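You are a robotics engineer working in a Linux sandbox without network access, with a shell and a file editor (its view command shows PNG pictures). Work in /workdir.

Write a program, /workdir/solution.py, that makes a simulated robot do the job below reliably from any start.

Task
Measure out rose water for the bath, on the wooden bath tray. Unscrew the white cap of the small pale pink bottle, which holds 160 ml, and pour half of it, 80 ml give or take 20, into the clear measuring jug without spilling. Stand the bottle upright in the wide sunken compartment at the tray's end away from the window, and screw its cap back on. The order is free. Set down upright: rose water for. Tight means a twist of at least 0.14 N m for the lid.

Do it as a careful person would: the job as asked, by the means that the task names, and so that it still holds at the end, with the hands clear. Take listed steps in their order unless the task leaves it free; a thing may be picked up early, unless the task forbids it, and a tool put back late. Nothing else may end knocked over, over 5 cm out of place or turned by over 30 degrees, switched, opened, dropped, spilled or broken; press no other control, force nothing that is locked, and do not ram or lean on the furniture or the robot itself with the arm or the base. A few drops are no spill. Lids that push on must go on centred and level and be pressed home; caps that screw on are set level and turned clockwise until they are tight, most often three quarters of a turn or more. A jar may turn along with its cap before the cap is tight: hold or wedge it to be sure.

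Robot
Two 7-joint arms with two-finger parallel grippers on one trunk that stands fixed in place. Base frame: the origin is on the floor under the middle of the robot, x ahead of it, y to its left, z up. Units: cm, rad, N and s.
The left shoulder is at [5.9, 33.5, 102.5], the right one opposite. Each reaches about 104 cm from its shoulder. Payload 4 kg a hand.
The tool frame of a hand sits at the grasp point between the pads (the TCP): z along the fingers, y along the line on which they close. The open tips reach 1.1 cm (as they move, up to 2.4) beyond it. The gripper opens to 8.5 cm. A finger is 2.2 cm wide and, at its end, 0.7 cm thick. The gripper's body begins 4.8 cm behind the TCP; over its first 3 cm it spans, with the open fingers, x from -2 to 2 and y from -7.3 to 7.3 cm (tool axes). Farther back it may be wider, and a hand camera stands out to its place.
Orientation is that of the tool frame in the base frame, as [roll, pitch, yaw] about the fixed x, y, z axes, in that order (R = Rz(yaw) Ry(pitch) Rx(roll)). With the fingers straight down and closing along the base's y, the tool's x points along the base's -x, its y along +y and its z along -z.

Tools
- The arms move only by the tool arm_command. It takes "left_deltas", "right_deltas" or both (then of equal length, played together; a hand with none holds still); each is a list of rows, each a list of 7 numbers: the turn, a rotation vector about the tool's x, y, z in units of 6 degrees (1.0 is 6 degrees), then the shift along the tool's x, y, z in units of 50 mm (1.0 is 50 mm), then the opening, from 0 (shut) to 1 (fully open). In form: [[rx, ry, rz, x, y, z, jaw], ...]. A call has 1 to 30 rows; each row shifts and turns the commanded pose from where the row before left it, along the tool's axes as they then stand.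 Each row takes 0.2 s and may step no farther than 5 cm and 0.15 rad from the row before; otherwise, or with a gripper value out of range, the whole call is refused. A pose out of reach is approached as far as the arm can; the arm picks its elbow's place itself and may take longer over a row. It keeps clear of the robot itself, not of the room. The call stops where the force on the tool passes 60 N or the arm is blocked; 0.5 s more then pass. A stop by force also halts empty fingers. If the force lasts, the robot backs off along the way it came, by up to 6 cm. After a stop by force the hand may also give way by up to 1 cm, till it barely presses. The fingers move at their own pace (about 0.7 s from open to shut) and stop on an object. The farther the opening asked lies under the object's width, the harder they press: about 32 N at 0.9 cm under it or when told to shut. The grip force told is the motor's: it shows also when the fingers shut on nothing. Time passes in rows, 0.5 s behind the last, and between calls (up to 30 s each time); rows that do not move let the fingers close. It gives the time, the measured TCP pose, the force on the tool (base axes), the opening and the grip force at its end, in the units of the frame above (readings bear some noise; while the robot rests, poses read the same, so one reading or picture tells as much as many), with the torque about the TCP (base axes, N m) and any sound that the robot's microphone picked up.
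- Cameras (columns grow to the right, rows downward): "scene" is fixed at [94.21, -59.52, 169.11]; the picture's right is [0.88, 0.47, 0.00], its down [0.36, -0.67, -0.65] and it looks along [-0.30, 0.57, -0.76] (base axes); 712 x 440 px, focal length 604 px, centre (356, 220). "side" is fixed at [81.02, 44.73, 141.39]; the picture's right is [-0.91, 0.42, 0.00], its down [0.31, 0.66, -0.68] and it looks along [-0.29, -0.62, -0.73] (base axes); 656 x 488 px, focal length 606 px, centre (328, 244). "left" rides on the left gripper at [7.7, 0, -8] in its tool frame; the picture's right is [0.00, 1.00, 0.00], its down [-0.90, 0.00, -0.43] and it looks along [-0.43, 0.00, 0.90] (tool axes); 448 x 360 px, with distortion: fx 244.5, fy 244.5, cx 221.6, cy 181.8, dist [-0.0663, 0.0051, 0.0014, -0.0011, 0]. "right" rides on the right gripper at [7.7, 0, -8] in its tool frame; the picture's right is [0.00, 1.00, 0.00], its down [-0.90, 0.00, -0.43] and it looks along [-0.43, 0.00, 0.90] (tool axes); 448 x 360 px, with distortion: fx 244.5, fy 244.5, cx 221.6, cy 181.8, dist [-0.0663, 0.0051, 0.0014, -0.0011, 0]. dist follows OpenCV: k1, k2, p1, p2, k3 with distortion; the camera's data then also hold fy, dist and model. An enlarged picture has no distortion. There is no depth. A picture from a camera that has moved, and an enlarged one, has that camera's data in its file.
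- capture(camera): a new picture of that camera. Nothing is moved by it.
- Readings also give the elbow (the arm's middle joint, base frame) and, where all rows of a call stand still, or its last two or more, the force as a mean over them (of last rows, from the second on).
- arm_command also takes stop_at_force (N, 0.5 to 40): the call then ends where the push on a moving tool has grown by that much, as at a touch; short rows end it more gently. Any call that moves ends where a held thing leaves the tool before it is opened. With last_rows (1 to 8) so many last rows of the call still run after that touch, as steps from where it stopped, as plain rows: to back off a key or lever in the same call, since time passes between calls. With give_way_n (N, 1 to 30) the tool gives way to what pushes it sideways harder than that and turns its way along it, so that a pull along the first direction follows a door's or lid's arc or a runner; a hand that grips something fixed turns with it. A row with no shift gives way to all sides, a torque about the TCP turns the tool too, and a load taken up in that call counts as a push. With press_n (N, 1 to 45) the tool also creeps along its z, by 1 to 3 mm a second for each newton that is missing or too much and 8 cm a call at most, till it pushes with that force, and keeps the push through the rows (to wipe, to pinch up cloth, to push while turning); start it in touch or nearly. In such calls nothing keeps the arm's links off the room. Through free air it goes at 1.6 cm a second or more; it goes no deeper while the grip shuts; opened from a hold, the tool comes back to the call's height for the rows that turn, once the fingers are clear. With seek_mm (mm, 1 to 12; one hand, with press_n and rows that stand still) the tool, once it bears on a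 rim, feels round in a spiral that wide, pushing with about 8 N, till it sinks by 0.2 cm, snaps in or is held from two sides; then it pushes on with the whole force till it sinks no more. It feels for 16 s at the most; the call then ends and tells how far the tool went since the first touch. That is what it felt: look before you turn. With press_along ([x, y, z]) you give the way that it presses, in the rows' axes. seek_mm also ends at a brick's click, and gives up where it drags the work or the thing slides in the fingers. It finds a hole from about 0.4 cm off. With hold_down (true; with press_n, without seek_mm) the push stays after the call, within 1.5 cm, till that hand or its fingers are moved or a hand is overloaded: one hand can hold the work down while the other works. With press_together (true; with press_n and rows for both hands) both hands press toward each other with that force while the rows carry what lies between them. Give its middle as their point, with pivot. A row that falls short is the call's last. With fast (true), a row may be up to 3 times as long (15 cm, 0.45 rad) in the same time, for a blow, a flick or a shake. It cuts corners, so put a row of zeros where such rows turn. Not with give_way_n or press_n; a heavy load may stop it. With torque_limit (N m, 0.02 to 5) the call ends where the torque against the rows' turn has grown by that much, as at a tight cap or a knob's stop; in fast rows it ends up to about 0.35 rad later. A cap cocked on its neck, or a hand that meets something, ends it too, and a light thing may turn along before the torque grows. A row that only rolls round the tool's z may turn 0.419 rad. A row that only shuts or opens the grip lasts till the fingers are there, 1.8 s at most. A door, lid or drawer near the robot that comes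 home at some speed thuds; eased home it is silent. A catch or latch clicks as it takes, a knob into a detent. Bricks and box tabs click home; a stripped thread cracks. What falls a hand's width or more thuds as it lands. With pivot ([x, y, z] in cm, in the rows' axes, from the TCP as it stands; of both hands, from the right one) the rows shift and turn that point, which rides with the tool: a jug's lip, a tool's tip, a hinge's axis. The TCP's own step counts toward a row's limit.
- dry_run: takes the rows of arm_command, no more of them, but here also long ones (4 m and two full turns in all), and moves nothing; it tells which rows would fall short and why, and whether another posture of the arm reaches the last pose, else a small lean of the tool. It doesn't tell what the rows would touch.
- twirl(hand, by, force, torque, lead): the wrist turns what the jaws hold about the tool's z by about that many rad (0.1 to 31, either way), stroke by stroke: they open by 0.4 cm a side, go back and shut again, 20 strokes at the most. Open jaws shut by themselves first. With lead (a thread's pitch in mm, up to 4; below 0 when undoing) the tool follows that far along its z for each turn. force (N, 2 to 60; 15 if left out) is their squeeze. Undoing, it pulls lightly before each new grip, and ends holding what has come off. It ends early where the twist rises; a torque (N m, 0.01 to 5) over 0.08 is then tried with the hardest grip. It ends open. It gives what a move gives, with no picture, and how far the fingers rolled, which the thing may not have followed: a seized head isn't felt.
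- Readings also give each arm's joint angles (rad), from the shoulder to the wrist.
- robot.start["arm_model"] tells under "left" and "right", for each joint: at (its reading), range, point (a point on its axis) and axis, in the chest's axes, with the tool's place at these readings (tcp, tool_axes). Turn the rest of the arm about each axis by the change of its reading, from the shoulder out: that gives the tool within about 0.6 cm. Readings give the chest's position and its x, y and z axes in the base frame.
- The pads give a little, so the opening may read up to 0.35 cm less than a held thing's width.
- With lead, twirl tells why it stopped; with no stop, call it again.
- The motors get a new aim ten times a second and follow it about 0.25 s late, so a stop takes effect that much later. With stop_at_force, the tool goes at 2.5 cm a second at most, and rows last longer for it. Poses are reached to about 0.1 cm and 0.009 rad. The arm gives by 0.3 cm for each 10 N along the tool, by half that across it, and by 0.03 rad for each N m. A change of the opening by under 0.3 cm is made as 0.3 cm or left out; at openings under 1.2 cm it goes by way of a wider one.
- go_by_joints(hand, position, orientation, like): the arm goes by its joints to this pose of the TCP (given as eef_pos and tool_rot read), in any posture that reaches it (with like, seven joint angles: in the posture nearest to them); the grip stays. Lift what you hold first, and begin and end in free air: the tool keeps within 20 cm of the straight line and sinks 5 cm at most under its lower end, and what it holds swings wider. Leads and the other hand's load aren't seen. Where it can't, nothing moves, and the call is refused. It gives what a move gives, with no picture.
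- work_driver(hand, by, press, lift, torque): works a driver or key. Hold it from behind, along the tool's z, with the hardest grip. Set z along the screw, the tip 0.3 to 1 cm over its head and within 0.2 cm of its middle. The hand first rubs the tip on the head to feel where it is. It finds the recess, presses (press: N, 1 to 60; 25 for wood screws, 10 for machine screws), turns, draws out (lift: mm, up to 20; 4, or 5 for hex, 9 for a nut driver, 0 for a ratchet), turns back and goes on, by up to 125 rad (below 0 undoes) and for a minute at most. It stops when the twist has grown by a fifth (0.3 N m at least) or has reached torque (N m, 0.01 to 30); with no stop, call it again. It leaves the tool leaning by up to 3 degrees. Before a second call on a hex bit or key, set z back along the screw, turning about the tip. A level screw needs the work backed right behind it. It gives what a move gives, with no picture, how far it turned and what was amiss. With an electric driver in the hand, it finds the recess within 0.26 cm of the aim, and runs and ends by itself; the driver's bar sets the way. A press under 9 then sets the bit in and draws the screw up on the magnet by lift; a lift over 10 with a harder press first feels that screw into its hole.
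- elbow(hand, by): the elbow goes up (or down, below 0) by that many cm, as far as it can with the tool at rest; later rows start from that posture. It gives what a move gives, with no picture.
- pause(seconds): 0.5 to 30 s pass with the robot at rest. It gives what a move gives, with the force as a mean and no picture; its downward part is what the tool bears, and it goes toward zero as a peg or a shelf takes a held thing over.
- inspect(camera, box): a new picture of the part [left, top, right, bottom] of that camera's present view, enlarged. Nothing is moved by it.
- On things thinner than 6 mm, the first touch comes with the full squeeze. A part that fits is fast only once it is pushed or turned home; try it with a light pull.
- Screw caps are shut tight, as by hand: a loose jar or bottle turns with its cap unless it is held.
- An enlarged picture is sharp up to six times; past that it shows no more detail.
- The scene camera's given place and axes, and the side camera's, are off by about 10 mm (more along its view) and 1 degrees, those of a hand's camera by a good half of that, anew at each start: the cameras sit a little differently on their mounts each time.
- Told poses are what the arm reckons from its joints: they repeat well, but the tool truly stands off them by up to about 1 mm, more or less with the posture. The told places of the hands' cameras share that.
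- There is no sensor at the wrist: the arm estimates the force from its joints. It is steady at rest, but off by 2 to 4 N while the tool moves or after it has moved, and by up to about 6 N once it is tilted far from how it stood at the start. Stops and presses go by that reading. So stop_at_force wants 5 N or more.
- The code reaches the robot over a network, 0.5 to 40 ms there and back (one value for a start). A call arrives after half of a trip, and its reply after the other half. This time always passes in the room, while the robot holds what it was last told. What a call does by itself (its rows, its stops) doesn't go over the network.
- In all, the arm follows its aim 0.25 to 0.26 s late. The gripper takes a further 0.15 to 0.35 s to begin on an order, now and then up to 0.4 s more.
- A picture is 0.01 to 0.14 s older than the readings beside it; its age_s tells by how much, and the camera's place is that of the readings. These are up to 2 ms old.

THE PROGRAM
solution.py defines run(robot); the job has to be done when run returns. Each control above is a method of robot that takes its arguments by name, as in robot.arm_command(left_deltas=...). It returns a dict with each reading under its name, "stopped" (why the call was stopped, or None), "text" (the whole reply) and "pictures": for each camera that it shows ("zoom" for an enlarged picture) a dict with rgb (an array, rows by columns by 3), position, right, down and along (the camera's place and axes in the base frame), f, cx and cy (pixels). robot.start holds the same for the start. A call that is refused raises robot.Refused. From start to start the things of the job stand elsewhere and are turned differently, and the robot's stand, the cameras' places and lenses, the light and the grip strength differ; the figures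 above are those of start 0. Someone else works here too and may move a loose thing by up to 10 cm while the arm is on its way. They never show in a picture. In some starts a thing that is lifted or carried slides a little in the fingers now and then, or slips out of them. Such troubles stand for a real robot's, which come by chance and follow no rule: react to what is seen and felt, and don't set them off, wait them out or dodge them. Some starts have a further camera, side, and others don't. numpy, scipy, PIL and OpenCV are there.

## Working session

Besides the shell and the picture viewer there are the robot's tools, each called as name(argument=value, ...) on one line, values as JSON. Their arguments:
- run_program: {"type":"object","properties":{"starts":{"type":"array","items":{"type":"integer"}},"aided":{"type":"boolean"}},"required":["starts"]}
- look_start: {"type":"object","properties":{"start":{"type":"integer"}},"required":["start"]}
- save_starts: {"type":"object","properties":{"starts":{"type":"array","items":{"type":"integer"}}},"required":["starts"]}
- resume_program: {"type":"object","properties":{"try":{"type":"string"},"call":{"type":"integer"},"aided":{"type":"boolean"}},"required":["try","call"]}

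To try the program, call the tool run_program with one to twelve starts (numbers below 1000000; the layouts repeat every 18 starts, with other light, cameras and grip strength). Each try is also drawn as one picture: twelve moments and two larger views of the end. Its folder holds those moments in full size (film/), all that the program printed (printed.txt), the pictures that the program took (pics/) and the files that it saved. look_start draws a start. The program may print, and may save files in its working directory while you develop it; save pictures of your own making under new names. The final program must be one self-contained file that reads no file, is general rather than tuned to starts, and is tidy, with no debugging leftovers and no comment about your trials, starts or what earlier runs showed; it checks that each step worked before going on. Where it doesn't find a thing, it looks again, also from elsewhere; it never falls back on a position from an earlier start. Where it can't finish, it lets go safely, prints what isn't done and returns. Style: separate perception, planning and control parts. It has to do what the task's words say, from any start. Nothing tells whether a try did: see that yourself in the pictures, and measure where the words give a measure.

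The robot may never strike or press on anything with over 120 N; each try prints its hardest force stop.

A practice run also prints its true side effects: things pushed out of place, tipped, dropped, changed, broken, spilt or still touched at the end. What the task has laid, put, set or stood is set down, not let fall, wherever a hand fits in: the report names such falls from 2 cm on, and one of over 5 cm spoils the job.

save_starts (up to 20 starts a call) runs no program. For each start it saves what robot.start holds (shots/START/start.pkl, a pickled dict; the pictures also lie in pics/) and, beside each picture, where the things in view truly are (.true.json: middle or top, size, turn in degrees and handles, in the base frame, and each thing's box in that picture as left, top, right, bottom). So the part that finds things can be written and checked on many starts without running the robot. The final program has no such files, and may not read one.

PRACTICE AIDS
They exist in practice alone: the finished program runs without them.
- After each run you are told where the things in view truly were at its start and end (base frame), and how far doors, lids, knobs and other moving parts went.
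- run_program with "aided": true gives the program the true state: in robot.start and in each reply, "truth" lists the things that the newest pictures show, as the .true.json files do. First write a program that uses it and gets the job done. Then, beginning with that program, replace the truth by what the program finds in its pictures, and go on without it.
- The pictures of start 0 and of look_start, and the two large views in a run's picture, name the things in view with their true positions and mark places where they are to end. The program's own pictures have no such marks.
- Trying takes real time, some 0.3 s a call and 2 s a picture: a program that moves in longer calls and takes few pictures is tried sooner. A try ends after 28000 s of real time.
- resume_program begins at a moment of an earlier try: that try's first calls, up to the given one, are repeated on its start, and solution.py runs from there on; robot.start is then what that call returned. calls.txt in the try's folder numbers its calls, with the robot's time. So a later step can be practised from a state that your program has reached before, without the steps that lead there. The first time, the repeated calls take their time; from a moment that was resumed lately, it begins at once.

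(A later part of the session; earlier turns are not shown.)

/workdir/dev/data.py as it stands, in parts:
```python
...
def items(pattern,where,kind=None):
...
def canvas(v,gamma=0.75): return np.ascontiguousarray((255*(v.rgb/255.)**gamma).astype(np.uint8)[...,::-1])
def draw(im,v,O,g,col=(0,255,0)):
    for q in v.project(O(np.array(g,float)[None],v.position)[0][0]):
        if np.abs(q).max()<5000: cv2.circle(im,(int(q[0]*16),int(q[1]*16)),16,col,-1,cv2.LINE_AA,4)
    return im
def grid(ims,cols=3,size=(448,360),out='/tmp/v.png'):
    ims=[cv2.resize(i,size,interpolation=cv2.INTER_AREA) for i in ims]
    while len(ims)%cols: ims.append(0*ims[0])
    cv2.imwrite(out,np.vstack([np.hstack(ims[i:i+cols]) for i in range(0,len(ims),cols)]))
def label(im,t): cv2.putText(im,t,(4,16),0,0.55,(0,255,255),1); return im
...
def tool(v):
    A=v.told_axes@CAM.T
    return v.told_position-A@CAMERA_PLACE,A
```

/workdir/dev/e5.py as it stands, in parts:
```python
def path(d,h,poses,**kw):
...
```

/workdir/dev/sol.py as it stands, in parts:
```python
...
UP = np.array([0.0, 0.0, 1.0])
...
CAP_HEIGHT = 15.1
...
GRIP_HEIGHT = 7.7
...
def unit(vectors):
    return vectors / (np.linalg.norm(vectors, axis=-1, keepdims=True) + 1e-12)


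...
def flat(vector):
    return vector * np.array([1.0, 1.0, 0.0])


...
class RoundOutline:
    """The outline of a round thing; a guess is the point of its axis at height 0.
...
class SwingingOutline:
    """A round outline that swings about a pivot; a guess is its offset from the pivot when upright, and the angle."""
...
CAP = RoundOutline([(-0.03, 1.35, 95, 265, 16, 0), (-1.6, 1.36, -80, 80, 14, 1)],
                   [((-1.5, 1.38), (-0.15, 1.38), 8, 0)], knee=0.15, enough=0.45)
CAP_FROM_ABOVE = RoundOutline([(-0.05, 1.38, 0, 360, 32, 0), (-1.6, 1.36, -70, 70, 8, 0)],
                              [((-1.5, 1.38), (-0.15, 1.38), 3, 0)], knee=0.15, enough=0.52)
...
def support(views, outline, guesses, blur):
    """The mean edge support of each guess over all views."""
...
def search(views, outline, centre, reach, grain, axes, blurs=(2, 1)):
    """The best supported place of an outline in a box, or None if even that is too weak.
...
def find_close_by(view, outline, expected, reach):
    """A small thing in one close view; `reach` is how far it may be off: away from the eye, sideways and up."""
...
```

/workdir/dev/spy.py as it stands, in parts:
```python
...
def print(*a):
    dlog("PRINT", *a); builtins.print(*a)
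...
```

```bash
cd /workdir; sed -n 760,1231p dev/sol.py
```

```text
        self.tray = self.jug = None
        self.jug_rechecked = False

    def survey(self):
        """Finds the tray and the jug, calibrating the camera on the way; returns the bottle's foot."""
        pictures = self.hand.robot.start["pictures"]
        first = View(pictures["right"])
        rough = find_tray_afar([first, View(pictures["left"])]) or self.look_round_for_tray()
        for _ in range(3):
            views = self.look_from_all_sides(rough)
            self.hand.mount = calibrate_mount([first] + views)
            self.tray = find_tray(views[:4], rough)
            if self.tray:
                return self.find_things(True, views)
            rough = find_tray_afar(views[:4]) or self.look_round_for_tray()
        raise Unfinished("the tray's end compartment was not found")

    def swing(self, position, axes):
        self.hand.swing(position, axes, [0.2, 1.0, -0.1, 1.5, 0.0, -0.9 - 1.2 * axes[2, 2], 0.1])

    def look_round_for_tray(self):
        for across in (-10, 5, -22):
            self.swing(*aimed(side_axes(0, np.radians(60)), np.array([68.0, across, 58]), 50))
            rough = find_tray_afar([self.hand.look()])
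            if rough:
                return rough
        raise Unfinished("the bath tray was not found")

    def look_from_all_sides(self, tray):
        views = []
        for pose in survey_poses(tray):
            self.swing(*pose)
            views.append(self.hand.look())
        return views

    def find_things(self, closed, views=None):
        """Finds the jug and returns the bottle's foot; what isn't in these views is looked for in new ones."""
        for _ in range(3):
            if views is None:
                self.hand.move(*survey_poses(self.tray)[-1])
                views = self.look_from_all_sides(self.tray)
            jug, foot = find_jug(views[:4], self.tray), find_bottle(views[:3], self.tray, closed)
            if jug is not None and foot is not None:
                self.jug_rechecked = self.jug is not None and np.linalg.norm(jug - self.jug) < 0.8
                self.jug = jug
                return foot
            views = None
        raise Unfinished(f"the {'jug' if jug is None else 'bottle'} was not found standing on the tray")

    def jug_in_doubt(self, hand, enough):
        """True if a glance doesn't show the jug in its place, unless a survey has just borne that place out."""
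        borne_out, self.jug_rechecked = self.jug_rechecked, False
        return not borne_out and not shows_jug(hand.look(), self.jug, enough)


class Bottle:
    """The bottle, as the right hand finds, holds and moves it."""

    def __init__(self, hand, scene):
        self.hand, self.scene = hand, scene
        self.closed = True
        self.foot = None
        self.held_foot = self.held_axis = None
        self.lean = np.eye(3)

    @property
    def held(self):
        return self.hand.holds(BODY_WIDTHS)

    def point(self, height):
        """A point on the axis of the held bottle."""
        return self.hand.world(self.held_foot + height * self.held_axis)

    def upright_axes(self, azimuth=None):
        """The tool's axes that hold the bottle upright, with the fingers toward the azimuth, or as they point now."""
        if azimuth is None:
            azimuth = np.arctan2(self.hand.axes[1, 2], self.hand.axes[0, 2])
        return side_axes(azimuth, max(np.arctan2(-self.held_axis[2], self.held_axis[0]), 0))

    def sight(self, foot, reach):
        """Looks for the cap or the neck ring of a bottle that is expected at `foot`; True if it is seen."""
        outline, height = (CAP, CAP_HEIGHT) if self.closed else (RING, RING_HEIGHT)
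        found = self.hand.find(replace(outline, lean=self.lean), foot + height * self.lean[:, 2], reach)
        self.foot = foot if found is None else found - height * self.lean[:, 2]
        return found is not None

    def sight_standing(self, reach, tolerance):
        """Looks for the bottle on the tray; True if it stands within the tolerance of where it was."""
        expected = self.scene.tray.ground_under(self.foot)
        return self.sight(expected, [reach, reach, 0.6]) and np.linalg.norm(self.foot - expected) < tolerance

    def sight_held(self):
        """Looks how the bottle sits in the fingers; False if it is gone, unseen, or has slid or swung far."""
        expected = self.foot = self.point(0)
        if not self.held:
            return False
        seen = self.sight(expected, [1.5, 0.4, 2.6])
        if self.closed and (not seen or np.linalg.norm(flat(self.foot - expected)) > 1.1):
            swung = find_swung_bottle(self.hand.look(), self.hand.position, unit(flat(self.hand.axes[:, 1])))
            if swung:
                self.foot, self.held_axis = swung[0], swung[1] @ self.hand.axes
        self.held_foot = self.hand.local(self.foot)
        return seen and np.linalg.norm(self.foot + GRIP_HEIGHT * UP - self.hand.position) < 1.2

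    def read_level(self, highest):
        """How high the liquid stands in the upright bottle; None if that can't be seen."""
        for half_height in (5.0, 7.0):
            level = find_level(self.hand.zoom(self.foot + 8 * UP, half_height), self.foot, highest)
            if level is not None:
                return level
        return None

    def take(self):
        """Closes the hand round the standing bottle; if things aren't as expected, they are surveyed anew."""
        for _ in range(4):
            if self.approach() and self.close():
                return
            self.find_anew()
        raise Unfinished("the bottle could not be gripped")

    def find_anew(self):
        self.let_go()
        self.foot = self.scene.find_things(self.closed)

    def approach(self):
        """Brings the open fingers round the bottle, looking for it again at each stage of the way in."""
        axes = side_axes(grasp_azimuth(self.foot, self.scene.jug))
        self.hand.opening = BODY_OPENING
        for short, reach, tolerance in ((STANDOFF, 4.5, 3.0), (6, 3.0, 1.5), (0, 1.5, 1.2)):
            self.hand.move(self.foot + GRIP_HEIGHT * UP - short * axes[:, 2], axes)
            if not self.sight_standing(reach, tolerance):
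                return False
            if short == STANDOFF and self.scene.jug_in_doubt(self.hand, enough=0.36):
                return False
        return True

    def close(self):
        """Shuts the fingers on the bottle that stands between them, and notes how it sits."""
        self.held_axis = UP @ side_axes(0)
        self.hand.move(self.foot + GRIP_HEIGHT * UP, self.upright_axes(), step=1.0)
        self.hand.grip(0)
        seen = self.held and self.sight_standing(0.8, 1.0)
        self.held_foot = self.hand.local(self.foot)
        return seen

    def let_go(self):
        """Opens the fingers and draws the hand back from the bottle."""
        self.hand.grip(BODY_OPENING)
        fingers = unit(flat(self.hand.axes[:, 2]))
        self.hand.shift(-max(STANDOFF - (self.foot - self.hand.position) @ fingers, 0) * fingers)

    def bring(self, feet, azimuths=None, step=1.0):
        """Takes the upright bottle's foot through the places; True if it got there and is still in the fingers."""
        if not self.held:
            return False
        all_axes = [self.upright_axes(azimuth) for azimuth in azimuths or [None] * len(feet)]
        stopped = self.hand.travel([(foot - axes @ self.held_foot, axes) for foot, axes in zip(feet, all_axes)], step)
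        self.foot = self.point(0)
        return self.held and not stopped

    def lift_to(self, height):
        return self.bring([flat(self.foot) + height * UP])

    def lower(self, place):
        """Lowers the held bottle onto a place of the tray till it bears; False if it hangs on an edge."""
        if np.linalg.norm(self.foot - place) > 0.9:
            hover = flat(place) + (self.scene.tray.centre[2] + CARRY_HEIGHT) * UP
            height = max(self.foot[2], hover[2])
            self.bring([flat(self.foot) + height * UP, flat(place) + height * UP, hover])
            self.sight_held()
            self.bring([hover])
        if self.held:
            self.hand.feel_toward(self.hand.position - (self.foot[2] - place[2] + 1.2) * UP)
        self.sight_held()
        return not self.held or self.foot[2] < place[2] + BOARD_HEIGHT / 2

    def set_down(self, place):
        """Stands the bottle at a place, lets it settle upright and grips it afresh, also if it has slipped out."""
        if not any(self.lower(place + along * self.scene.tray.axes[:, 0]) for along in (0, -1.2, 1.2)):
            raise Unfinished("the bottle would not stand level on the tray")
        was_held = self.held
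        self.hand.grip(BODY_OPENING)
        self.hand.stay(4)
        if not (was_held and self.sight_standing(1.5, 1.2) and self.close()):
            self.foot = self.scene.tray.ground_under(self.foot)
            self.let_go()
            self.take()

    def carry(self, spot):
        """Carries the standing bottle just above the tray, round the jug, to above a spot; True if it got there."""
        azimuth = np.arctan2(self.hand.axes[1, 2], self.hand.axes[0, 2])
        route = carry_route(self.foot, azimuth, spot, self.scene.tray, self.scene.jug)
        height = self.scene.tray.centre[2] + CARRY_HEIGHT + (0 if route else JUG_HEIGHT)
        places, azimuths = zip(*route or [(spot, WORK_AZIMUTH)])
        self.lift_to(height)
        if not self.sight_held():
            return False
        arrived = self.bring([flat(place) + height * UP for place in places], azimuths, step=2.0)
        self.sight_held()
        return arrived

    def stand_at(self, spot):
        """Stands the bottle at a spot in the compartment, and keeps hold of it."""
        for _ in range(10):
            if self.scene.tray.sunken_at(self.foot) and np.linalg.norm(self.foot - spot) < 1.3:
                return
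            self.set_down(spot if self.carry(spot) else firm_place(self.scene.tray, self.foot))
        raise Unfinished("the bottle could not be stood in the compartment")

    def tip(self, lean):
        """Tips the standing bottle from upright by a small turn, on the edge of its foot."""
        axes = lean @ self.upright_axes(WORK_AZIMUTH)
        foot = self.point(0) + BOTTLE_RADIUS * (np.linalg.norm(lean[:2, 2]) - np.linalg.norm(self.lean[:2, 2])) * UP
        self.hand.move(foot - axes @ self.held_foot, axes)
        self.lean = lean

    def measure(self):
        """Where the foot of the held bottle is, as exactly as its cap or its neck ring shows it."""
        for reach in ([0.8, 0.5, 1.2], [1.5, 1.0, 2.0]):
            if self.sight(self.point(0), reach):
                return self.foot
        raise Unfinished(f"the bottle's {'cap' if self.closed else 'neck'} was not seen")


class Cap:
    """The cap, as the left hand takes it off the bottle, keeps it and puts it back."""

    def __init__(self, hand, bottle):
        self.hand, self.bottle = hand, bottle
        self.tight_height = None
        self.seat = self.seat_axes = self.joints = None

    @property
    def held(self):
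        return self.hand.holds(CAP_WIDTHS)

    @property
    def axis(self):
        return self.bottle.lean[:, 2]

    @property
    def waypoint(self):
        """A point above and beside the bottle, by which the hand comes and goes."""
        return self.bottle.point(CAP_HEIGHT) + np.array([-7.0, 11.0, 16.0])

    def find_top(self):
        """The cap's top as the left hand finds it. Two views half a turn apart cancel its camera's error."""
        top = self.bottle.foot + CAP_HEIGHT * self.axis
        axes = self.bottle.lean @ down_axes(WORK_AZIMUTH + np.pi)
        self.hand.opening = CAP_OPENING + 1
        self.hand.move(top + 12 * self.axis - 3 * unit(flat(top - self.hand.model.shoulder)), axes, step=3.0)
        sightings = []
        for roll in (0, -np.pi / 2, -np.pi):
            self.hand.move(top + 4 * self.axis, axes @ turn(roll * UP))
            if roll != -np.pi / 2:
                view = self.hand.zoom(top, 4.0)
                found = find_close_by(view, replace(CAP_FROM_ABOVE, lean=self.bottle.lean), top, [2.0, 1.3, 2.2])
                if found is not None:
                    ray = found - view.position
                    sightings.append(view.position + ray * ((top - view.position) @ self.axis) / (ray @ self.axis))
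        if len(sightings) == 2 and np.linalg.norm(np.mean(sightings, 0) - top) < 0.8:
            return np.mean(sightings, 0)
        return top

    def let_go(self):
        """Opens the fingers and rises off the cap."""
        self.hand.grip(CAP_OPENING)
        self.hand.shift(5 * self.axis, step=1.0)

    def take_off(self):
        """Unscrews the cap and lifts it off the neck, noting where the hand stood as it came free."""
        for _ in range(4):
            self.hand.move(self.find_top() + CAP_GRIP_DEPTH * self.axis, step=1.0)
            self.hand.grip(0)
            if self.held and "come off" in self.hand.twirl(-1, force=30, torque=1.5)[1]:
                free, self.seat_axes = self.hand.position, self.hand.axes
                self.hand.shift(5 * self.axis, step=1.0)
                if self.held:
                    self.bottle.closed = False
                    self.seat = free - self.bottle.measure()
                    return
            self.let_go()
            self.bottle.measure()
        raise Unfinished("the cap would not come off")

    def unscrew(self):
        """Takes the cap off the held bottle and out of the way."""
        closed_foot = self.bottle.measure()
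        self.take_off()
        self.tight_height = (closed_foot - self.bottle.foot) @ self.axis
        self.hand.move(self.waypoint)
        self.joints = self.hand.joints

    def screw_on(self):
        """Puts the cap back and turns it tight; one that doesn't come down as far as it sat is taken off again."""
        self.hand.swing(self.waypoint, self.seat_axes, self.joints)
        for attempt in range(3):
            if attempt:
                self.take_off()
            open_foot = self.bottle.measure()
            self.set_on_neck(open_foot + self.seat)
            rolled, stopped = self.hand.twirl(1, force=20, torque=CAP_TORQUE)
            self.let_go()
            self.bottle.closed = True
            if not self.bottle.sight(open_foot, [1.0, 0.6, 1.6]):
                self.bottle.closed = False
                break
            height = (self.bottle.foot - open_foot) @ self.axis
            if "torque asked for" in stopped and rolled > np.pi and abs(height - self.tight_height) < 0.25:
                self.hand.move(self.waypoint)
                return
        raise Unfinished("the cap would not screw on tight")

    def set_on_neck(self, seat):
        """Lowers the cap onto the start of its thread and takes it afresh; on the rim, it feels round for the neck."""
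        def height():
            return (self.hand.position - seat) @ self.axis

        self.hand.move(seat + 5 * self.axis, self.seat_axes)
        self.hand.move(seat + 2 * self.axis, self.seat_axes, step=1.0)
        if not self.held or not self.hand.feel_toward(seat - 1.4 * self.axis):
            raise Unfinished("the cap did not meet the neck")
        touch, touch_height = self.hand.position, height()
        for width in (6, 10) if touch_height > -0.25 else ():
            self.hand.stay(2, press_n=8, seek_mm=width)
            if height() < touch_height - 0.5:
                break
            self.hand.move(touch, self.seat_axes, step=0.3)
        if height() > 0.35:
            raise Unfinished("the cap would not go onto the neck")
        self.hand.grip(CAP_OPENING)
        self.hand.shift(-(height() + 0.5) * self.axis)

    def lay_down(self):
        """Lays the cap on a free place of the tray; the fingers point away from the shoulder to reach it."""
        scene = self.bottle.scene
        place = free_place(scene.tray, [self.bottle.foot, scene.jug])
        axes = tipping(unit(flat(self.hand.model.shoulder - place)), np.radians(35)) @ self.hand.axes
        self.hand.travel([(flat(place) + self.hand.position[2] * UP, axes), (place + 5 * UP, axes)], stop_at_force=10)
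        self.hand.feel_toward(place + UP)
        self.hand.grip(CAP_OPENING)
        self.hand.shift(20 * UP)


# ======================================================================================================
# The job
# ======================================================================================================


class Job:
    """The steps of the job in their order, and the list of those that aren't done."""

    POURING, STANDING, CLOSING = "pouring half of the rose water", "standing the bottle", "screwing the cap on tight"

    def __init__(self, robot):
        self.troubles = (Unfinished, robot.Refused)
        self.left, self.right = Hand(robot, "left"), Hand(robot, "right")
        self.scene = Scene(self.right)
        self.bottle = Bottle(self.right, self.scene)
        self.cap = Cap(self.left, self.bottle)
        self.spot = self.lean = None
        self.undone = [self.POURING, self.STANDING]

    def do(self):
        self.attempt(self.work)
        self.attempt(self.release_bottle)
        self.attempt(self.release_cap)
        print("Not done: " + "; ".join(self.undone) if self.undone else "Done.")

    def attempt(self, step, *arguments):
        try:
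            step(*arguments)
        except self.troubles as trouble:
            print("Trouble:", trouble)

    def work(self):
        self.bottle.foot = self.scene.survey()
        self.bottle.take()
        first_level = self.bottle.read_level(RING_HEIGHT - 1.2)
        self.spot, self.lean = standing_spot(self.scene.tray, self.scene.jug, self.left.model)
        self.bottle.stand_at(self.spot)
        self.undone.append(self.CLOSING)
        self.work_on_cap(self.cap.unscrew)
        self.attempt(self.measure_out, first_level)
        if not self.bottle.held:
            self.bottle.take()
        self.bottle.stand_at(self.spot)
        self.work_on_cap(self.cap.screw_on)
        self.undone.remove(self.CLOSING)

    def work_on_cap(self, step):
        """Runs a step of the left hand with the bottle leaning toward it as far as its reach asks."""
        self.bottle.tip(self.lean)
        try:
            step()
        finally:
            self.bottle.tip(np.eye(3))

    def measure_out(self, first_level):
        """Pours till half is out, going by the level in the bottle after each pour."""
        keep = (FULL_ML if first_level is None else liquid_below(0, first_level)) - POUR_ML
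        aim = keep
        for _ in range(10):
            if not self.pour(pour_tilt(aim)):
                continue
            level = self.bottle.read_level((first_level or LABEL_TOP + 1.5) + 0.3)
            if level is None:
                raise Unfinished("the level in the bottle could not be read after the pour")
            short = liquid_below(0, level) - keep
            if short < -ALLOWED_ML:
                raise Unfinished(f"{POUR_ML - short:.0f} ml went into the jug")
            if short < 0.6 * ALLOWED_ML:
                self.undone.remove(self.POURING)
                return
            aim -= min(short - 5, 12)
        raise Unfinished("the pours did not bring enough into the jug")

    def pour(self, tilt):
        """Carries the bottle to the jug, tips it and stands it back; False if it never came to the tipping."""
        bottle, scene = self.bottle, self.scene
        self.left.swing(*jug_watch_pose(scene.jug, np.radians(-65)), [-0.1, 1.0, -0.5, 1.0, 0.5, 1.3, -2.3])
        lined_up = (bottle.lift_to(self.spot[2] + 2) and bottle.sight_held()
                    and bottle.lift_to(scene.jug[2] + JUG_HEIGHT + 2.5)
                    and not self.right.travel(self.pour_poses([0])) and bottle.sight_held())
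        jug_lost = lined_up and scene.jug_in_doubt(self.left, enough=0.48)
        if lined_up and not jug_lost:
            self.tip_out(tilt)
        if bottle.foot[2] > scene.jug[2] + JUG_HEIGHT and bottle.held:
            bottle.bring([flat(self.spot) + (scene.jug[2] + JUG_HEIGHT + 2.5) * UP], [WORK_AZIMUTH], step=2.0)
        bottle.foot = bottle.point(0)
        bottle.set_down(self.spot)
        if jug_lost:
            bottle.find_anew()
            bottle.take()
        bottle.stand_at(self.spot)
        return lined_up and not jug_lost

    def pour_poses(self, tilts):
        return [pour_pose(self.scene.jug, tilt, self.bottle.held_foot, self.bottle.held_axis) for tilt in tilts]

    def tip_out(self, tilt):
        """Tips the bottle over the jug, slowly once the stream is near, waits for it to die down and rights it."""
        steep = np.radians(60)
        tilts = np.append(np.linspace(0, steep, 16)[1:], np.linspace(steep, tilt, 16)[1:])
        if not self.right.follow(self.pour_poses(tilts)):
            self.right.follow(self.pour_poses([tilt] * 25))
        reached = np.arccos(np.clip(UP @ self.right.axes @ self.bottle.held_axis, -1, 1))
        self.right.travel(self.pour_poses(np.linspace(reached, 0, 25)[1:]))
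        self.bottle.sight_held()

    def release_bottle(self):
        """Leaves the bottle standing, checks from a step back that it does, and lifts the hand clear."""
        bottle = self.bottle
        if bottle.foot is None:
            return
        ground = self.scene.tray.ground_under(bottle.foot)
        if bottle.held and bottle.foot[2] > ground[2] + 0.9:
            bottle.lower(ground if self.spot is None else self.spot)
        bottle.let_go()
        if bottle.sight_standing(3.0, 3.0) and self.scene.tray.sunken_at(bottle.foot):
            self.undone.remove(self.STANDING)
        self.right.shift(10 * UP)

    def release_cap(self):
        if self.cap.held and not self.bottle.closed:
            self.cap.lay_down()
        elif self.left.opening == 0:
            self.cap.let_go()


def run(robot):
    Job(robot).do()
```

```bash
cd /workdir; cat dev/spy.py dev/data.py; for f in dev/hook_*.py; do echo "## $f"; cat $f; done; cat /tmp/t3.py; cat dev/events.py; cat dev/brief.sh
```

```text
# ---------------------------------------------------------------- development harness (not part of the final file)
import copy, builtins, pickle, time, traceback, sys
np.set_printoptions(precision=2, suppress=True, linewidth=220)
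_log = open("log.txt", "w")
def dlog(*a):
    builtins.print(*a, file=_log); _log.flush()
def print(*a):
    dlog("PRINT", *a); builtins.print(*a)
def _truth(reply):
    t = reply.get("truth") or []
    T = {x["name"]: x for x in t}
    out = ""
    for key, name in (("B", "rose water bottle"), ("L", "lid"), ("J", "measuring jug")):
        if name in T: out += f" {key}{T[name]['centre']}t{T[name]['tilt']}y{T[name]['yaw']:.0f}"
    return out
def _where():
    return ">".join(f.name for f in traceback.extract_stack() if f.filename == __file__ or f.filename.endswith("solution.py") if not f.name.startswith(("_", "<")) and f.name not in ("run", "do", "call", "follow", "traced", "attempt", "work", "work_on_cap", "travel", "zoom", "find", "sight"))
class Spy:
    def __init__(s, robot):
        s._r = robot; s.n = 0; s.start = robot.start; s.Refused = robot.Refused; s.pic = 0
    def __getattr__(s, name):
        f = getattr(s._r, name)
        def call(**k):
            s.n += 1
            try: r = f(**k)
            except Exception as e:
                dlog(s.n, _where(), name, "REFUSED", e); raise
            side = k.get("hand") or k.get("camera") or ("left" if "left_deltas" in k else "right")
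            if name in ("capture", "inspect"):
                pickle.dump({**r, "where": _where(), "side": side, "mount": getattr(_job, side).mount if side in ("left", "right") else None, "foot": _job.bottle.foot, "closed": _job.bottle.closed, "lean": _job.bottle.lean, "tray": _job.scene.tray and (_job.scene.tray.centre, _job.scene.tray.yaw)}, open(f"p{s.n:03d}.pkl", "wb"))
                dlog(s.n, _where(), name, side, _truth(r))
            else:
                if name == "twirl": dlog("    keys", {k: v for k, v in r.items() if not k.startswith(("left_", "right_", "chest", "truth", "text"))})
                extra = [l for l in r["text"].split("\n") if not l.startswith(("left_", "right_", "chest", "time", "truth")) and "joints allow" not in l]
                dlog(s.n, f"t{r['time']}", _where(), side, r[side + "_eef_pos"], "w", r[side + "_width"], "F", r[side + "_wrist_force"], "q", np.round(r[side + "_joint angles"], 2), _truth(r), extra if extra else "")
            return r
        return call
_search = search
def search(views, outline, centre, reach, grain, axes, blurs=(2, 1)):
    name = "SWUNG" if isinstance(outline, SwingingOutline) else [k for k, v in globals().items() if isinstance(v, type(outline)) and getattr(v, "arcs", None) is getattr(outline, "arcs", None) and getattr(v, "edges", None) is getattr(outline, "edges", None)][0]
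    t = time.process_time()
    weak = copy.copy(outline); weak.enough = -1
    place = _search(views, weak, centre, reach, grain, axes, blurs)
    score = support(views, outline, place[None], blurs[-1])[0]
    dlog("    search", name, place, "off", place - centre, f"score {score:.2f}", "" if score >= outline.enough else "REJECTED", f"{time.process_time() - t:.1f}s")
    return place if score >= outline.enough else None
_calibrate = calibrate_mount
def calibrate_mount(views):
    m = _calibrate(views); dlog("    mount", m[:3], np.degrees(m[3:])); return m
_find_level = find_level
def find_level(*a):
    v = _find_level(*a); dlog("    level", v, v and f"{liquid_below(0, v):.0f} ml"); return v
_Job = Job
def Job(robot):
    global _job
    _job = _Job(robot); return _job
_run = run
def run(robot):
    pickle.dump(robot.start, open("p000.pkl", "wb"))
    try: _run(Spy(robot))
    except Exception:
        dlog(traceback.format_exc()); raise
import sys,pickle,glob,time; sys.path.insert(0,'/workdir/dev')
import sol
from sol import *
np.set_printoptions(precision=2, suppress=True, linewidth=220)
def items(pattern,where,kind=None):
    for f in sorted(glob.glob(f'/workdir/runs/{pattern}/p[0-9][0-9][0-9].pkl')):
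        if f.endswith('p000.pkl'): continue
        d=pickle.load(open(f,'rb'))
        if all(w in d['where'] for w in where.split('&')):
            d['name']=f.split('/')[-2]+':'+f[-7:-4]
            d['view']=View(list(d['pictures'].values())[0],d['mount'])
            d['T']={t['name']:t for t in d.get('truth') or []}
            yield d
def canvas(v,gamma=0.75): return np.ascontiguousarray((255*(v.rgb/255.)**gamma).astype(np.uint8)[...,::-1])
def draw(im,v,O,g,col=(0,255,0)):
    for q in v.project(O(np.array(g,float)[None],v.position)[0][0]):
        if np.abs(q).max()<5000: cv2.circle(im,(int(q[0]*16),int(q[1]*16)),16,col,-1,cv2.LINE_AA,4)
    return im
def grid(ims,cols=3,size=(448,360),out='/tmp/v.png'):
    ims=[cv2.resize(i,size,interpolation=cv2.INTER_AREA) for i in ims]
    while len(ims)%cols: ims.append(0*ims[0])
    cv2.imwrite(out,np.vstack([np.hstack(ims[i:i+cols]) for i in range(0,len(ims),cols)]))
def label(im,t): cv2.putText(im,t,(4,16),0,0.55,(0,255,255),1); return im
CAM=np.column_stack([[0,1,0],np.cross(unit(CAMERA_SIGHT),[0,1,0]),unit(CAMERA_SIGHT)])
def tool(v):
    A=v.told_axes@CAM.T
    return v.told_position-A@CAMERA_PLACE,A
## dev/hook_bail.py

def _b(self, seat): raise Unfinished("HOOK bail")
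Cap.set_on_neck = _b
## dev/hook_drag.py

_bring = Bottle.bring
_once = {"drag": True}
def _drag(self, feet, azimuths=None, step=1.0):
    if azimuths and len(feet) > 3 and _once.pop("drag", False):
        dlog("HOOK drag"); self.hand.grip(5.2); self.hand.grip(0)
    return _bring(self, feet, azimuths, step)
Bottle.bring = _drag
## dev/hook_jug.py

_doubt = Scene.jug_in_doubt
_once2 = {"jug": True}
def _d(self, hand, enough):
    v = _doubt(self, hand, enough)
    if hand.side == "left" and _once2.pop("jug", False): dlog("HOOK jug"); return True
    return v
Scene.jug_in_doubt = _d
## dev/hook_redo.py

_twirl = Hand.twirl
_once4 = {"redo": True}
def _t(self, sense, **k):
    rolled, stopped = _twirl(self, sense, **k)
    if sense > 0 and _once4.pop("redo", False): dlog("HOOK redo"); return 0.5, stopped
    return rolled, stopped
Hand.twirl = _t
## dev/hook_short.py

_tilt = pour_tilt
_once3 = {"short": True}
def pour_tilt(keep): return _tilt(keep + 25)
import sys; sys.path.insert(0,'/workdir/dev')
from data import *
out=[]
for d in items('01[34]_*','sight_held'):
    if not d['closed']: continue
    v=d['view']; grip,A=tool(v); hinge=unit(flat(A[:,1])); B=d['T']['rose water bottle']
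    r=find_swung_bottle(v,grip,hinge)
    out.append((B['tilt'],None if r is None else round(np.degrees(np.arccos(r[1][2])))))
print(out)
out=[]
import sol
for d in items('01[34]_*','find_top'):
    v=d['view']; top=d['foot']+CAP_HEIGHT*d['lean'][:,2]; row=[]
    for O in (CAP,CAP_FROM_ABOVE):
        O=replace(O,lean=d['lean'],enough=-1); p=find_close_by(v,O,top,[2,1.3,2.2]); ray=p-v.position
        q=v.position+ray*(top-v.position)[2]/ray[2]
        row+=[*(q-np.array(d['T']['lid']['centre']))[:2],support([v],O,p[None],1)[0]]
    out.append(row)
o=np.array(out); m=(o[0::2]+o[1::2])/2
print('err CAP',np.hypot(m[:,0],m[:,1]),'min score',o[:,2].min()); print('err ABOVE',np.hypot(m[:,3],m[:,4]),'min score',o[:,5].min())
"""Lists what is out of the ordinary in the logs: slides, stops, rejections, moved things."""
import re,sys,glob,numpy as np
np.set_printoptions(precision=1,suppress=True)
for f in sorted(sum([glob.glob(f'/workdir/runs/{a}/log.txt') for a in sys.argv[1:]],[]),key=lambda f:(f.split('_')[0],int(f.split('start')[1].split('/')[0]))):
    out=[];prev={};pB=pJ=None;levels=[];rolled=[];n=0;held=False
    for l in open(f):
        if l[0].isdigit(): n=int(l.split()[0])
        if 'REJECTED' in l: out.append(f'{n} '+' '.join(l.split()[1:2]+l.split()[-3:-1]))
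        if 'REFUSED' in l or 'Trouble' in l or 'Not done' in l or 'Error' in l: out.append(l.strip()[:150])
        if l.startswith('    level'): levels.append(l.split()[2])
        if 'fingers rolled' in l: rolled.append(re.search(r'rolled: (-?[\d.]+)',l)[1][:4])
        if 'left the tool' in l or 'heard' in l or 'out of reach' in l or 'blocked' in l: out.append(f'{n} {l.split()[2][-28:]} '+l[l.index("['" if "['" in l else '["'):].strip()[:75])
        if 'press' in l and 'stay' in l: out.append(f'{n} press')
        if re.search(r'set_on_neck>stay',l): out.append(f'{n} press/seek')
        m=re.match(r'(\d+) t[\d.]+ (\S+) (left|right) (\[.*?\]) w ([\d.]+)',l)
        T={k:(np.array(eval(v)),int(t)) for k,v,t in re.findall(r' ([BLJ])(\[[^]]*\])t(\d+)',l)}
        if 'J' in T:
            if pJ is not None and np.linalg.norm(T['J'][0]-pJ)>0.3: out.append(f"{n} {l.split()[2][-25:]} JUG MOVED {T['J'][0]-pJ}")
            pJ=T['J'][0]
        if m and m[3]=='right' and 'B' in T:
            now=4<float(m[5])<5.2; d=T['B'][0]-np.array(eval(m[4]))
            if now and held and 'tip_out' not in m[2] or (now and held and T['B'][1]<20):
                if np.linalg.norm(d-prev['B'][0])>0.35 or abs(T['B'][1]-prev['B'][1])>3: out.append(f"{n} {m[2][-25:]} slide {d-prev['B'][0]} tilt {prev['B'][1]}>{T['B'][1]}")
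            if not('tip_out' in m[2] and T['B'][1]>20): prev['B']=(d,T['B'][1])
            if not now and not held and pB is not None and np.linalg.norm(T['B'][0]-pB)>0.6: out.append(f"{n} {m[2][-25:]} BOTTLE MOVED {T['B'][0]-pB}")
            held=now;pB=T['B'][0]
        if m and m[3]=='left' and 'L' in T:
            if 2<float(m[5])<3:
                d=np.linalg.norm(T['L'][0]-np.array(eval(m[4])))
                if 'L' in prev and abs(d-prev['L'])>0.2: out.append(f"{n} {m[2][-25:]} cap slide {prev['L']:.1f}>{d:.1f} tilt {T['L'][1]}")
                prev['L']=d
            else: prev.pop('L',None)
    print(f.split('/')[-2],n,'calls ml',levels,'rolled',rolled)
    for o in out: print('     ',o)
#!/bin/sh
# brief.sh RUN FROM TO : compact log
awk -v a=${2:-0} -v b=${3:-9999} '/^[0-9]+ /{n=$1} n>=a && n<=b' /workdir/runs/$1/log.txt | grep -v " inspect \(left\|right\)\| capture " | sed 's/ q \[[^]]*\]//; s/ J\[[^]]*\]t0y0//; s/; the commanded pose.*//; s/stopped in row/stop/' | cut -c1-${4:-230}
```

```bash
cd /workdir; cat > /tmp/t3.py <<'EOF'
import sys; sys.path.insert(0,'/workdir/dev')
from data import *
import sol
out=[]
for d in items('01[34]_*','find_top'):
    if d['side']!='left': continue
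    v=d['view']; top=d['foot']+CAP_HEIGHT*d['lean'][:,2]; row=[]
    for O in (CAP,CAP_FROM_ABOVE):
        O=replace(O,lean=d['lean'],enough=-1); p=find_close_by(v,O,top,[2,1.3,2.2]); ray=p-v.position
        q=v.position+ray*(top-v.position)[2]/ray[2]
        row+=[*(q-np.array(d['T']['lid']['centre']))[:2],support([v],O,p[None],1)[0]]
    out.append(row)
o=np.array(out); m=(o[0::2]+o[1::2])/2
print('err CAP',np.hypot(m[:,0],m[:,1]),'min score',np.sort(o[:,2])[:5]); print('err ABOVE',np.hypot(m[:,3],m[:,4]),'min score',np.sort(o[:,5])[:5])
EOF
cat > /tmp/t4.py <<'EOF'
import sys; sys.path.insert(0,'/workdir/dev')
from data import *
import sol
ims=[]
for d in items('01[34]_*','sight_held'):
    if not d['closed']: continue
    v=d['view']; grip,A=tool(v); hinge=unit(flat(A[:,1])); B=d['T']['rose water bottle']
    axes = np.eye(4)
    axes[:3, :3] = np.column_stack([np.cross(hinge, UP), hinge, UP])
    centre = np.array([0, 0, CAP_HEIGHT - GRIP_HEIGHT - 1.4, 0])
    O=SwingingOutline(replace(CAP_FROM_ABOVE,enough=-1), grip, hinge)
    f = search([v], O, centre, [0.15, 0.3, 2.3, 0.85], np.diag([0.2, 0.1, 0.12, 0.03]), axes, blurs=(3, 1.5))
    s=support([v],O,f[None],1.5)[0]
    print(d['name'],list(d['pictures']),B['tilt'],f,np.degrees(f[3]).round(),round(s,2))
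    if abs(np.degrees(f[3]))>15: ims.append(label(draw(canvas(v),v,O,f),d['name']))
grid(ims)
EOF
(time python3 /tmp/t3.py) & (time python3 /tmp/t4.py); wait
```

```text
err CAP [0.14 0.03 0.11 0.18 0.1  0.08 0.07 0.13 0.03 0.05 0.06 0.1  0.04] min score [0.62 0.64 0.65 0.67 0.67]
err ABOVE [0.14 0.05 0.09 0.23 0.1  0.1  0.1  0.14 0.02 0.04 0.06 0.14 0.08] min score [0.57 0.58 0.58 0.59 0.59]
013_start4:023 ['zoom'] 0 [-0.01 -0.03  7.46 -0.01] -0.0 0.55
013_start4:026 ['zoom'] 0 [0.12 0.09 7.41 0.02] 1.0 0.59
013_start4:029 ['zoom'] 0 [ 0.23 -0.1   4.22 -0.56] -32.0 0.56
013_start9:023 ['zoom'] 0 [ 0.05  0.07  7.48 -0.  ] -0.0 0.57
013_start9:026 ['zoom'] 0 [0.11 0.11 7.47 0.  ] 0.0 0.58
013_start9:029 ['zoom'] 0 [0.11 0.12 7.47 0.  ] 0.0 0.58
014_start10:023 ['zoom'] 1 [ 0.06  0.    5.34 -0.03] -2.0 0.66
014_start10:026 ['zoom'] 1 [ 0.06  0.01  5.34 -0.02] -1.0 0.65
014_start10:034 ['zoom'] 0 [ 0.07  0.03  7.5  -0.01] -0.0 0.62
014_start10:036 ['zoom'] 0 [ 0.05  0.01  7.5  -0.01] -1.0 0.61
014_start10:039 ['zoom'] 0 [-0.16  0.21  5.82  0.5 ] 29.0 0.59
014_start11:023 ['zoom'] 0 [0.11 0.11 7.32 0.02] 1.0 0.65
014_start11:025 ['zoom'] 0 [0.12 0.09 7.32 0.02] 1.0 0.65
014_start11:028 ['zoom'] 0 [0.11 0.11 7.32 0.03] 1.0 0.64
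014_start12:023 ['zoom'] 0 [-0.03  0.02  7.49 -0.01] -1.0 0.6
014_start12:025 ['zoom'] 0 [-0.02  0.    7.47 -0.02] -1.0 0.61
014_start12:028 ['zoom'] 0 [-0.05  0.02  7.48 -0.01] -1.0 0.57
014_start13:023 ['zoom'] 1 [-0.1  -0.06  7.51 -0.  ] -0.0 0.57
014_start13:025 ['zoom'] 1 [ 0.1   0.12  7.55 -0.08] -5.0 0.59
014_start13:028 ['zoom'] 1 [0.05 0.09 7.48 0.01] 1.0 0.59
014_start14:038 ['zoom'] 0 [-0.11 -0.08  7.37 -0.02] -1.0 0.55
014_start14:040 ['zoom'] 0 [0.12 0.09 7.34 0.02] 1.0 0.61
014_start14:043 ['zoom'] 0 [ 0.    0.3   3.7  -0.59] -34.0 0.54
014_start16:023 ['zoom'] 0 [ 0.11 -0.06  7.34  0.  ] 0.0 0.57
014_start16:025 ['zoom'] 34 [0.11 0.06 5.13 0.7 ] 40.0 0.62
014_start16:028 ['zoom'] 34 [0.11 0.07 5.13 0.7 ] 40.0 0.63
014_start16:032 ['zoom'] 34 [0.11 0.06 5.14 0.7 ] 40.0 0.63
014_start16:036 ['zoom'] 34 [0.13 0.07 5.13 0.71] 41.0 0.61
014_start16:040 ['zoom'] 34 [0.1  0.05 5.13 0.69] 40.0 0.61
014_start16:043 ['zoom'] 34 [0.05 0.03 5.13 0.68] 39.0 0.62
014_start17:023 ['zoom'] 0 [ 0.16  0.02  3.87 -0.56] -32.0 0.58
014_start17:025 ['zoom'] 0 [-0.12  0.04  7.42 -0.01] -1.0 0.62
014_start17:028 ['zoom'] 0 [0.07 0.17 7.39 0.03] 2.0 0.58
014_start18:038 ['zoom'] 0 [ 0.03  0.    7.6  -0.01] -0.0 0.65
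014_start18:040 ['zoom'] 0 [0.12 0.09 7.6  0.  ] 0.0 0.62
014_start18:043 ['zoom'] 0 [ 0.03  0.04  7.6  -0.01] -0.0 0.62
014_start19:038 ['zoom'] 0 [ 0.07  0.16  7.5  -0.06] -3.0 0.57
014_start19:040 ['zoom'] 0 [ 0.06  0.14  7.49 -0.06] -3.0 0.58
014_start19:043 ['zoom'] 0 [ 0.09  0.14  7.49 -0.06] -4.0 0.58
014_start3:023 ['zoom'] 1 [0.03 0.25 7.48 0.  ] 0.0 0.61
014_start3:025 ['zoom'] 1 [-0.03  0.22  7.48 -0.  ] -0.0 0.61
014_start3:028 ['zoom'] 1 [0.05 0.21 7.48 0.  ] 0.0 0.6
014_start5:023 ['zoom'] 1 [ 0.1  -0.05  5.44  0.03] 2.0 0.59
014_start5:026 ['zoom'] 1 [ 0.13 -0.02  5.43  0.02] 1.0 0.59
014_start5:034 ['zoom'] 1 [ 0.18 -0.01  5.54 -0.11] -6.0 0.46
014_start5:037 ['zoom'] 0 [ 0.16  0.03  5.57 -0.07] -4.0 0.45
014_start5:045 ['zoom'] 0 [ 0.16  0.03  5.36 -0.06] -4.0 0.53
014_start5:048 ['zoom'] 0 [ 0.16  0.03  5.35 -0.07] -4.0 0.54
014_start5:056 ['zoom'] 0 [ 0.07  0.02  7.45 -0.  ] -0.0 0.58
014_start5:058 ['zoom'] 0 [0.14 0.04 7.44 0.01] 0.0 0.59
014_start5:061 ['zoom'] 0 [0.14 0.05 7.44 0.  ] 0.0 0.58
014_start6:023 ['zoom'] 0 [ 0.1   0.13  3.92 -0.57] -33.0 0.56
014_start6:025 ['zoom'] 0 [-0.02 -0.02  7.41 -0.01] -1.0 0.6
014_start6:028 ['zoom'] 0 [ 0.   -0.02  7.4  -0.02] -1.0 0.56
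real	0m20.691s
user	0m20.170s
sys	0m0.341s

real	0m24.338s
user	0m23.843s
sys	0m0.297s
```

View /tmp/v.png

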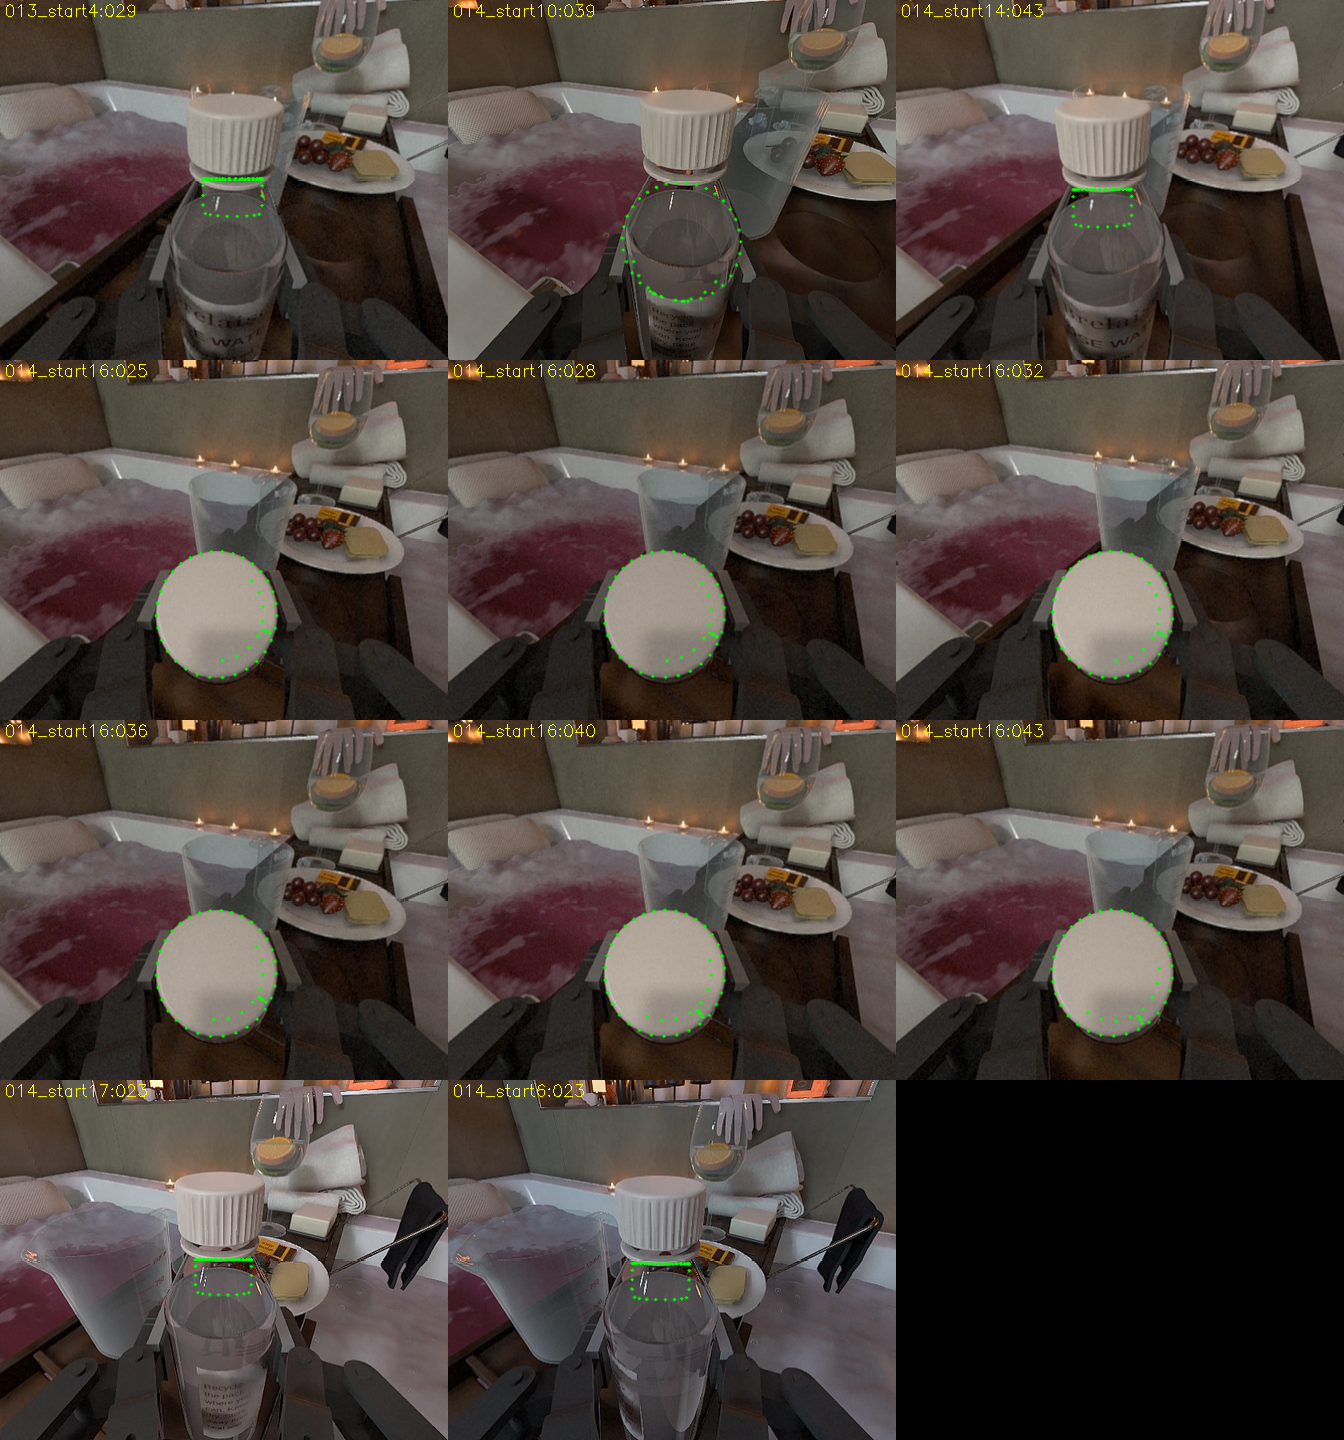

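```bash
cd /workdir; cat > /tmp/t4.py <<'EOF'
import sys; sys.path.insert(0,'/workdir/dev')
from data import *
import sol
ims=[]
SW = RoundOutline([(-0.05, 1.38, 0, 360, 32, 1), (-1.6, 1.36, -70, 70, 8, 1)], [((-1.5, 1.38), (-0.15, 1.38), 3, 1)], knee=0.15, enough=-1)
for d in items('01[34]_*','sight_held'):
    if not d['closed']: continue
    v=d['view']; grip,A=tool(v); hinge=unit(flat(A[:,1])); B=d['T']['rose water bottle']
    axes = np.eye(4)
    axes[:3, :3] = np.column_stack([np.cross(hinge, UP), hinge, UP])
    centre = np.array([0, 0, CAP_HEIGHT - GRIP_HEIGHT - 1.4, 0])
    O=SwingingOutline(SW, grip, hinge)
    f = search([v], O, centre, [0.15, 0.3, 2.3, 0.85], np.diag([0.2, 0.1, 0.12, 0.03]), axes, blurs=(3, 1.5))
    s=support([v],O,f[None],1.5)[0]
    print(d['name'],B['tilt'],f,np.degrees(f[3]).round(),round(s,2))
    if abs(np.degrees(f[3]))>15: ims.append(label(draw(canvas(v),v,O,f),d['name']))
grid(ims)
EOF
python3 /tmp/t4.py
```

```text
013_start4:023 0 [0.12 0.1  7.4  0.02] 1.0 0.51
013_start4:026 0 [0.12 0.09 7.4  0.02] 1.0 0.57
013_start4:029 0 [0.11 0.11 7.41 0.02] 1.0 0.5
013_start9:023 0 [0.1  0.12 7.47 0.02] 1.0 0.54
013_start9:026 0 [0.11 0.11 7.46 0.02] 1.0 0.54
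013_start9:029 0 [0.1  0.12 7.46 0.02] 1.0 0.54
014_start10:023 1 [0.13 0.07 5.31 0.  ] 0.0 0.62
014_start10:026 1 [0.13 0.07 5.31 0.  ] 0.0 0.62
014_start10:034 0 [0.13 0.08 7.46 0.01] 0.0 0.58
014_start10:036 0 [0.13 0.07 7.45 0.  ] 0.0 0.58
014_start10:039 0 [0.13 0.07 7.47 0.01] 1.0 0.53
014_start11:023 0 [0.11 0.11 7.32 0.02] 1.0 0.62
014_start11:025 0 [0.12 0.09 7.32 0.02] 1.0 0.61
014_start11:028 0 [0.11 0.11 7.32 0.02] 1.0 0.61
014_start12:023 0 [0.12 0.1  7.46 0.01] 1.0 0.53
014_start12:025 0 [0.12 0.09 7.44 0.01] 1.0 0.59
014_start12:028 0 [0.11 0.11 7.46 0.02] 1.0 0.56
014_start13:023 1 [0.1  0.12 7.47 0.02] 1.0 0.54
014_start13:025 1 [0.1  0.13 7.48 0.02] 1.0 0.54
014_start13:028 1 [0.1  0.12 7.48 0.03] 2.0 0.57
014_start14:038 0 [0.12 0.09 7.32 0.02] 1.0 0.55
014_start14:040 0 [0.12 0.1  7.33 0.02] 1.0 0.57
014_start14:043 0 [0.13 0.08 7.32 0.02] 1.0 0.49
014_start16:023 0 [0.16 0.01 7.32 0.02] 1.0 0.53
014_start16:025 34 [0.11 0.06 5.13 0.7 ] 40.0 0.61
014_start16:028 34 [0.11 0.06 5.14 0.7 ] 40.0 0.62
014_start16:032 34 [0.11 0.06 5.14 0.7 ] 40.0 0.62
014_start16:036 34 [0.13 0.06 5.13 0.71] 41.0 0.61
014_start16:040 34 [0.1  0.05 5.13 0.69] 40.0 0.61
014_start16:043 34 [0.03 0.01 5.14 0.68] 39.0 0.61
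014_start17:023 0 [0.06 0.19 7.37 0.02] 1.0 0.51
014_start17:025 0 [0.07 0.17 7.37 0.02] 1.0 0.58
014_start17:028 0 [0.07 0.18 7.39 0.03] 1.0 0.55
014_start18:038 0 [0.11 0.   7.56 0.04] 3.0 0.45
014_start18:040 0 [-0.27  0.16  7.59  0.05] 3.0 0.41
014_start18:043 0 [-0.19  0.2   7.58  0.04] 2.0 0.4
014_start19:038 0 [0.08 0.13 7.42 0.02] 1.0 0.51
014_start19:040 0 [0.09 0.14 7.42 0.02] 1.0 0.54
014_start19:043 0 [0.09 0.14 7.42 0.02] 1.0 0.55
014_start3:023 1 [0.02 0.28 7.47 0.01] 1.0 0.56
014_start3:025 1 [0.   0.29 7.46 0.01] 1.0 0.57
014_start3:028 1 [0.01 0.28 7.47 0.02] 1.0 0.55
014_start5:023 1 [ 0.11 -0.03  5.43  0.03] 1.0 0.51
014_start5:026 1 [ 0.14 -0.    5.41  0.02] 1.0 0.51
014_start5:034 1 [ 0.18 -0.    5.52 -0.12] -7.0 0.32
014_start5:037 0 [ 0.16  0.02  5.51 -0.12] -7.0 0.31
014_start5:045 0 [ 0.16  0.03  5.34 -0.07] -4.0 0.38
014_start5:048 0 [ 0.16  0.03  5.34 -0.07] -4.0 0.39
014_start5:056 0 [0.13 0.08 7.43 0.01] 1.0 0.53
014_start5:058 0 [0.14 0.06 7.42 0.01] 1.0 0.56
014_start5:061 0 [0.13 0.08 7.42 0.01] 1.0 0.53
014_start6:023 0 [0.07 0.17 7.41 0.02] 1.0 0.47
014_start6:025 0 [0.13 0.07 7.38 0.01] 1.0 0.57
014_start6:028 0 [0.13 0.08 7.38 0.01] 1.0 0.52
```

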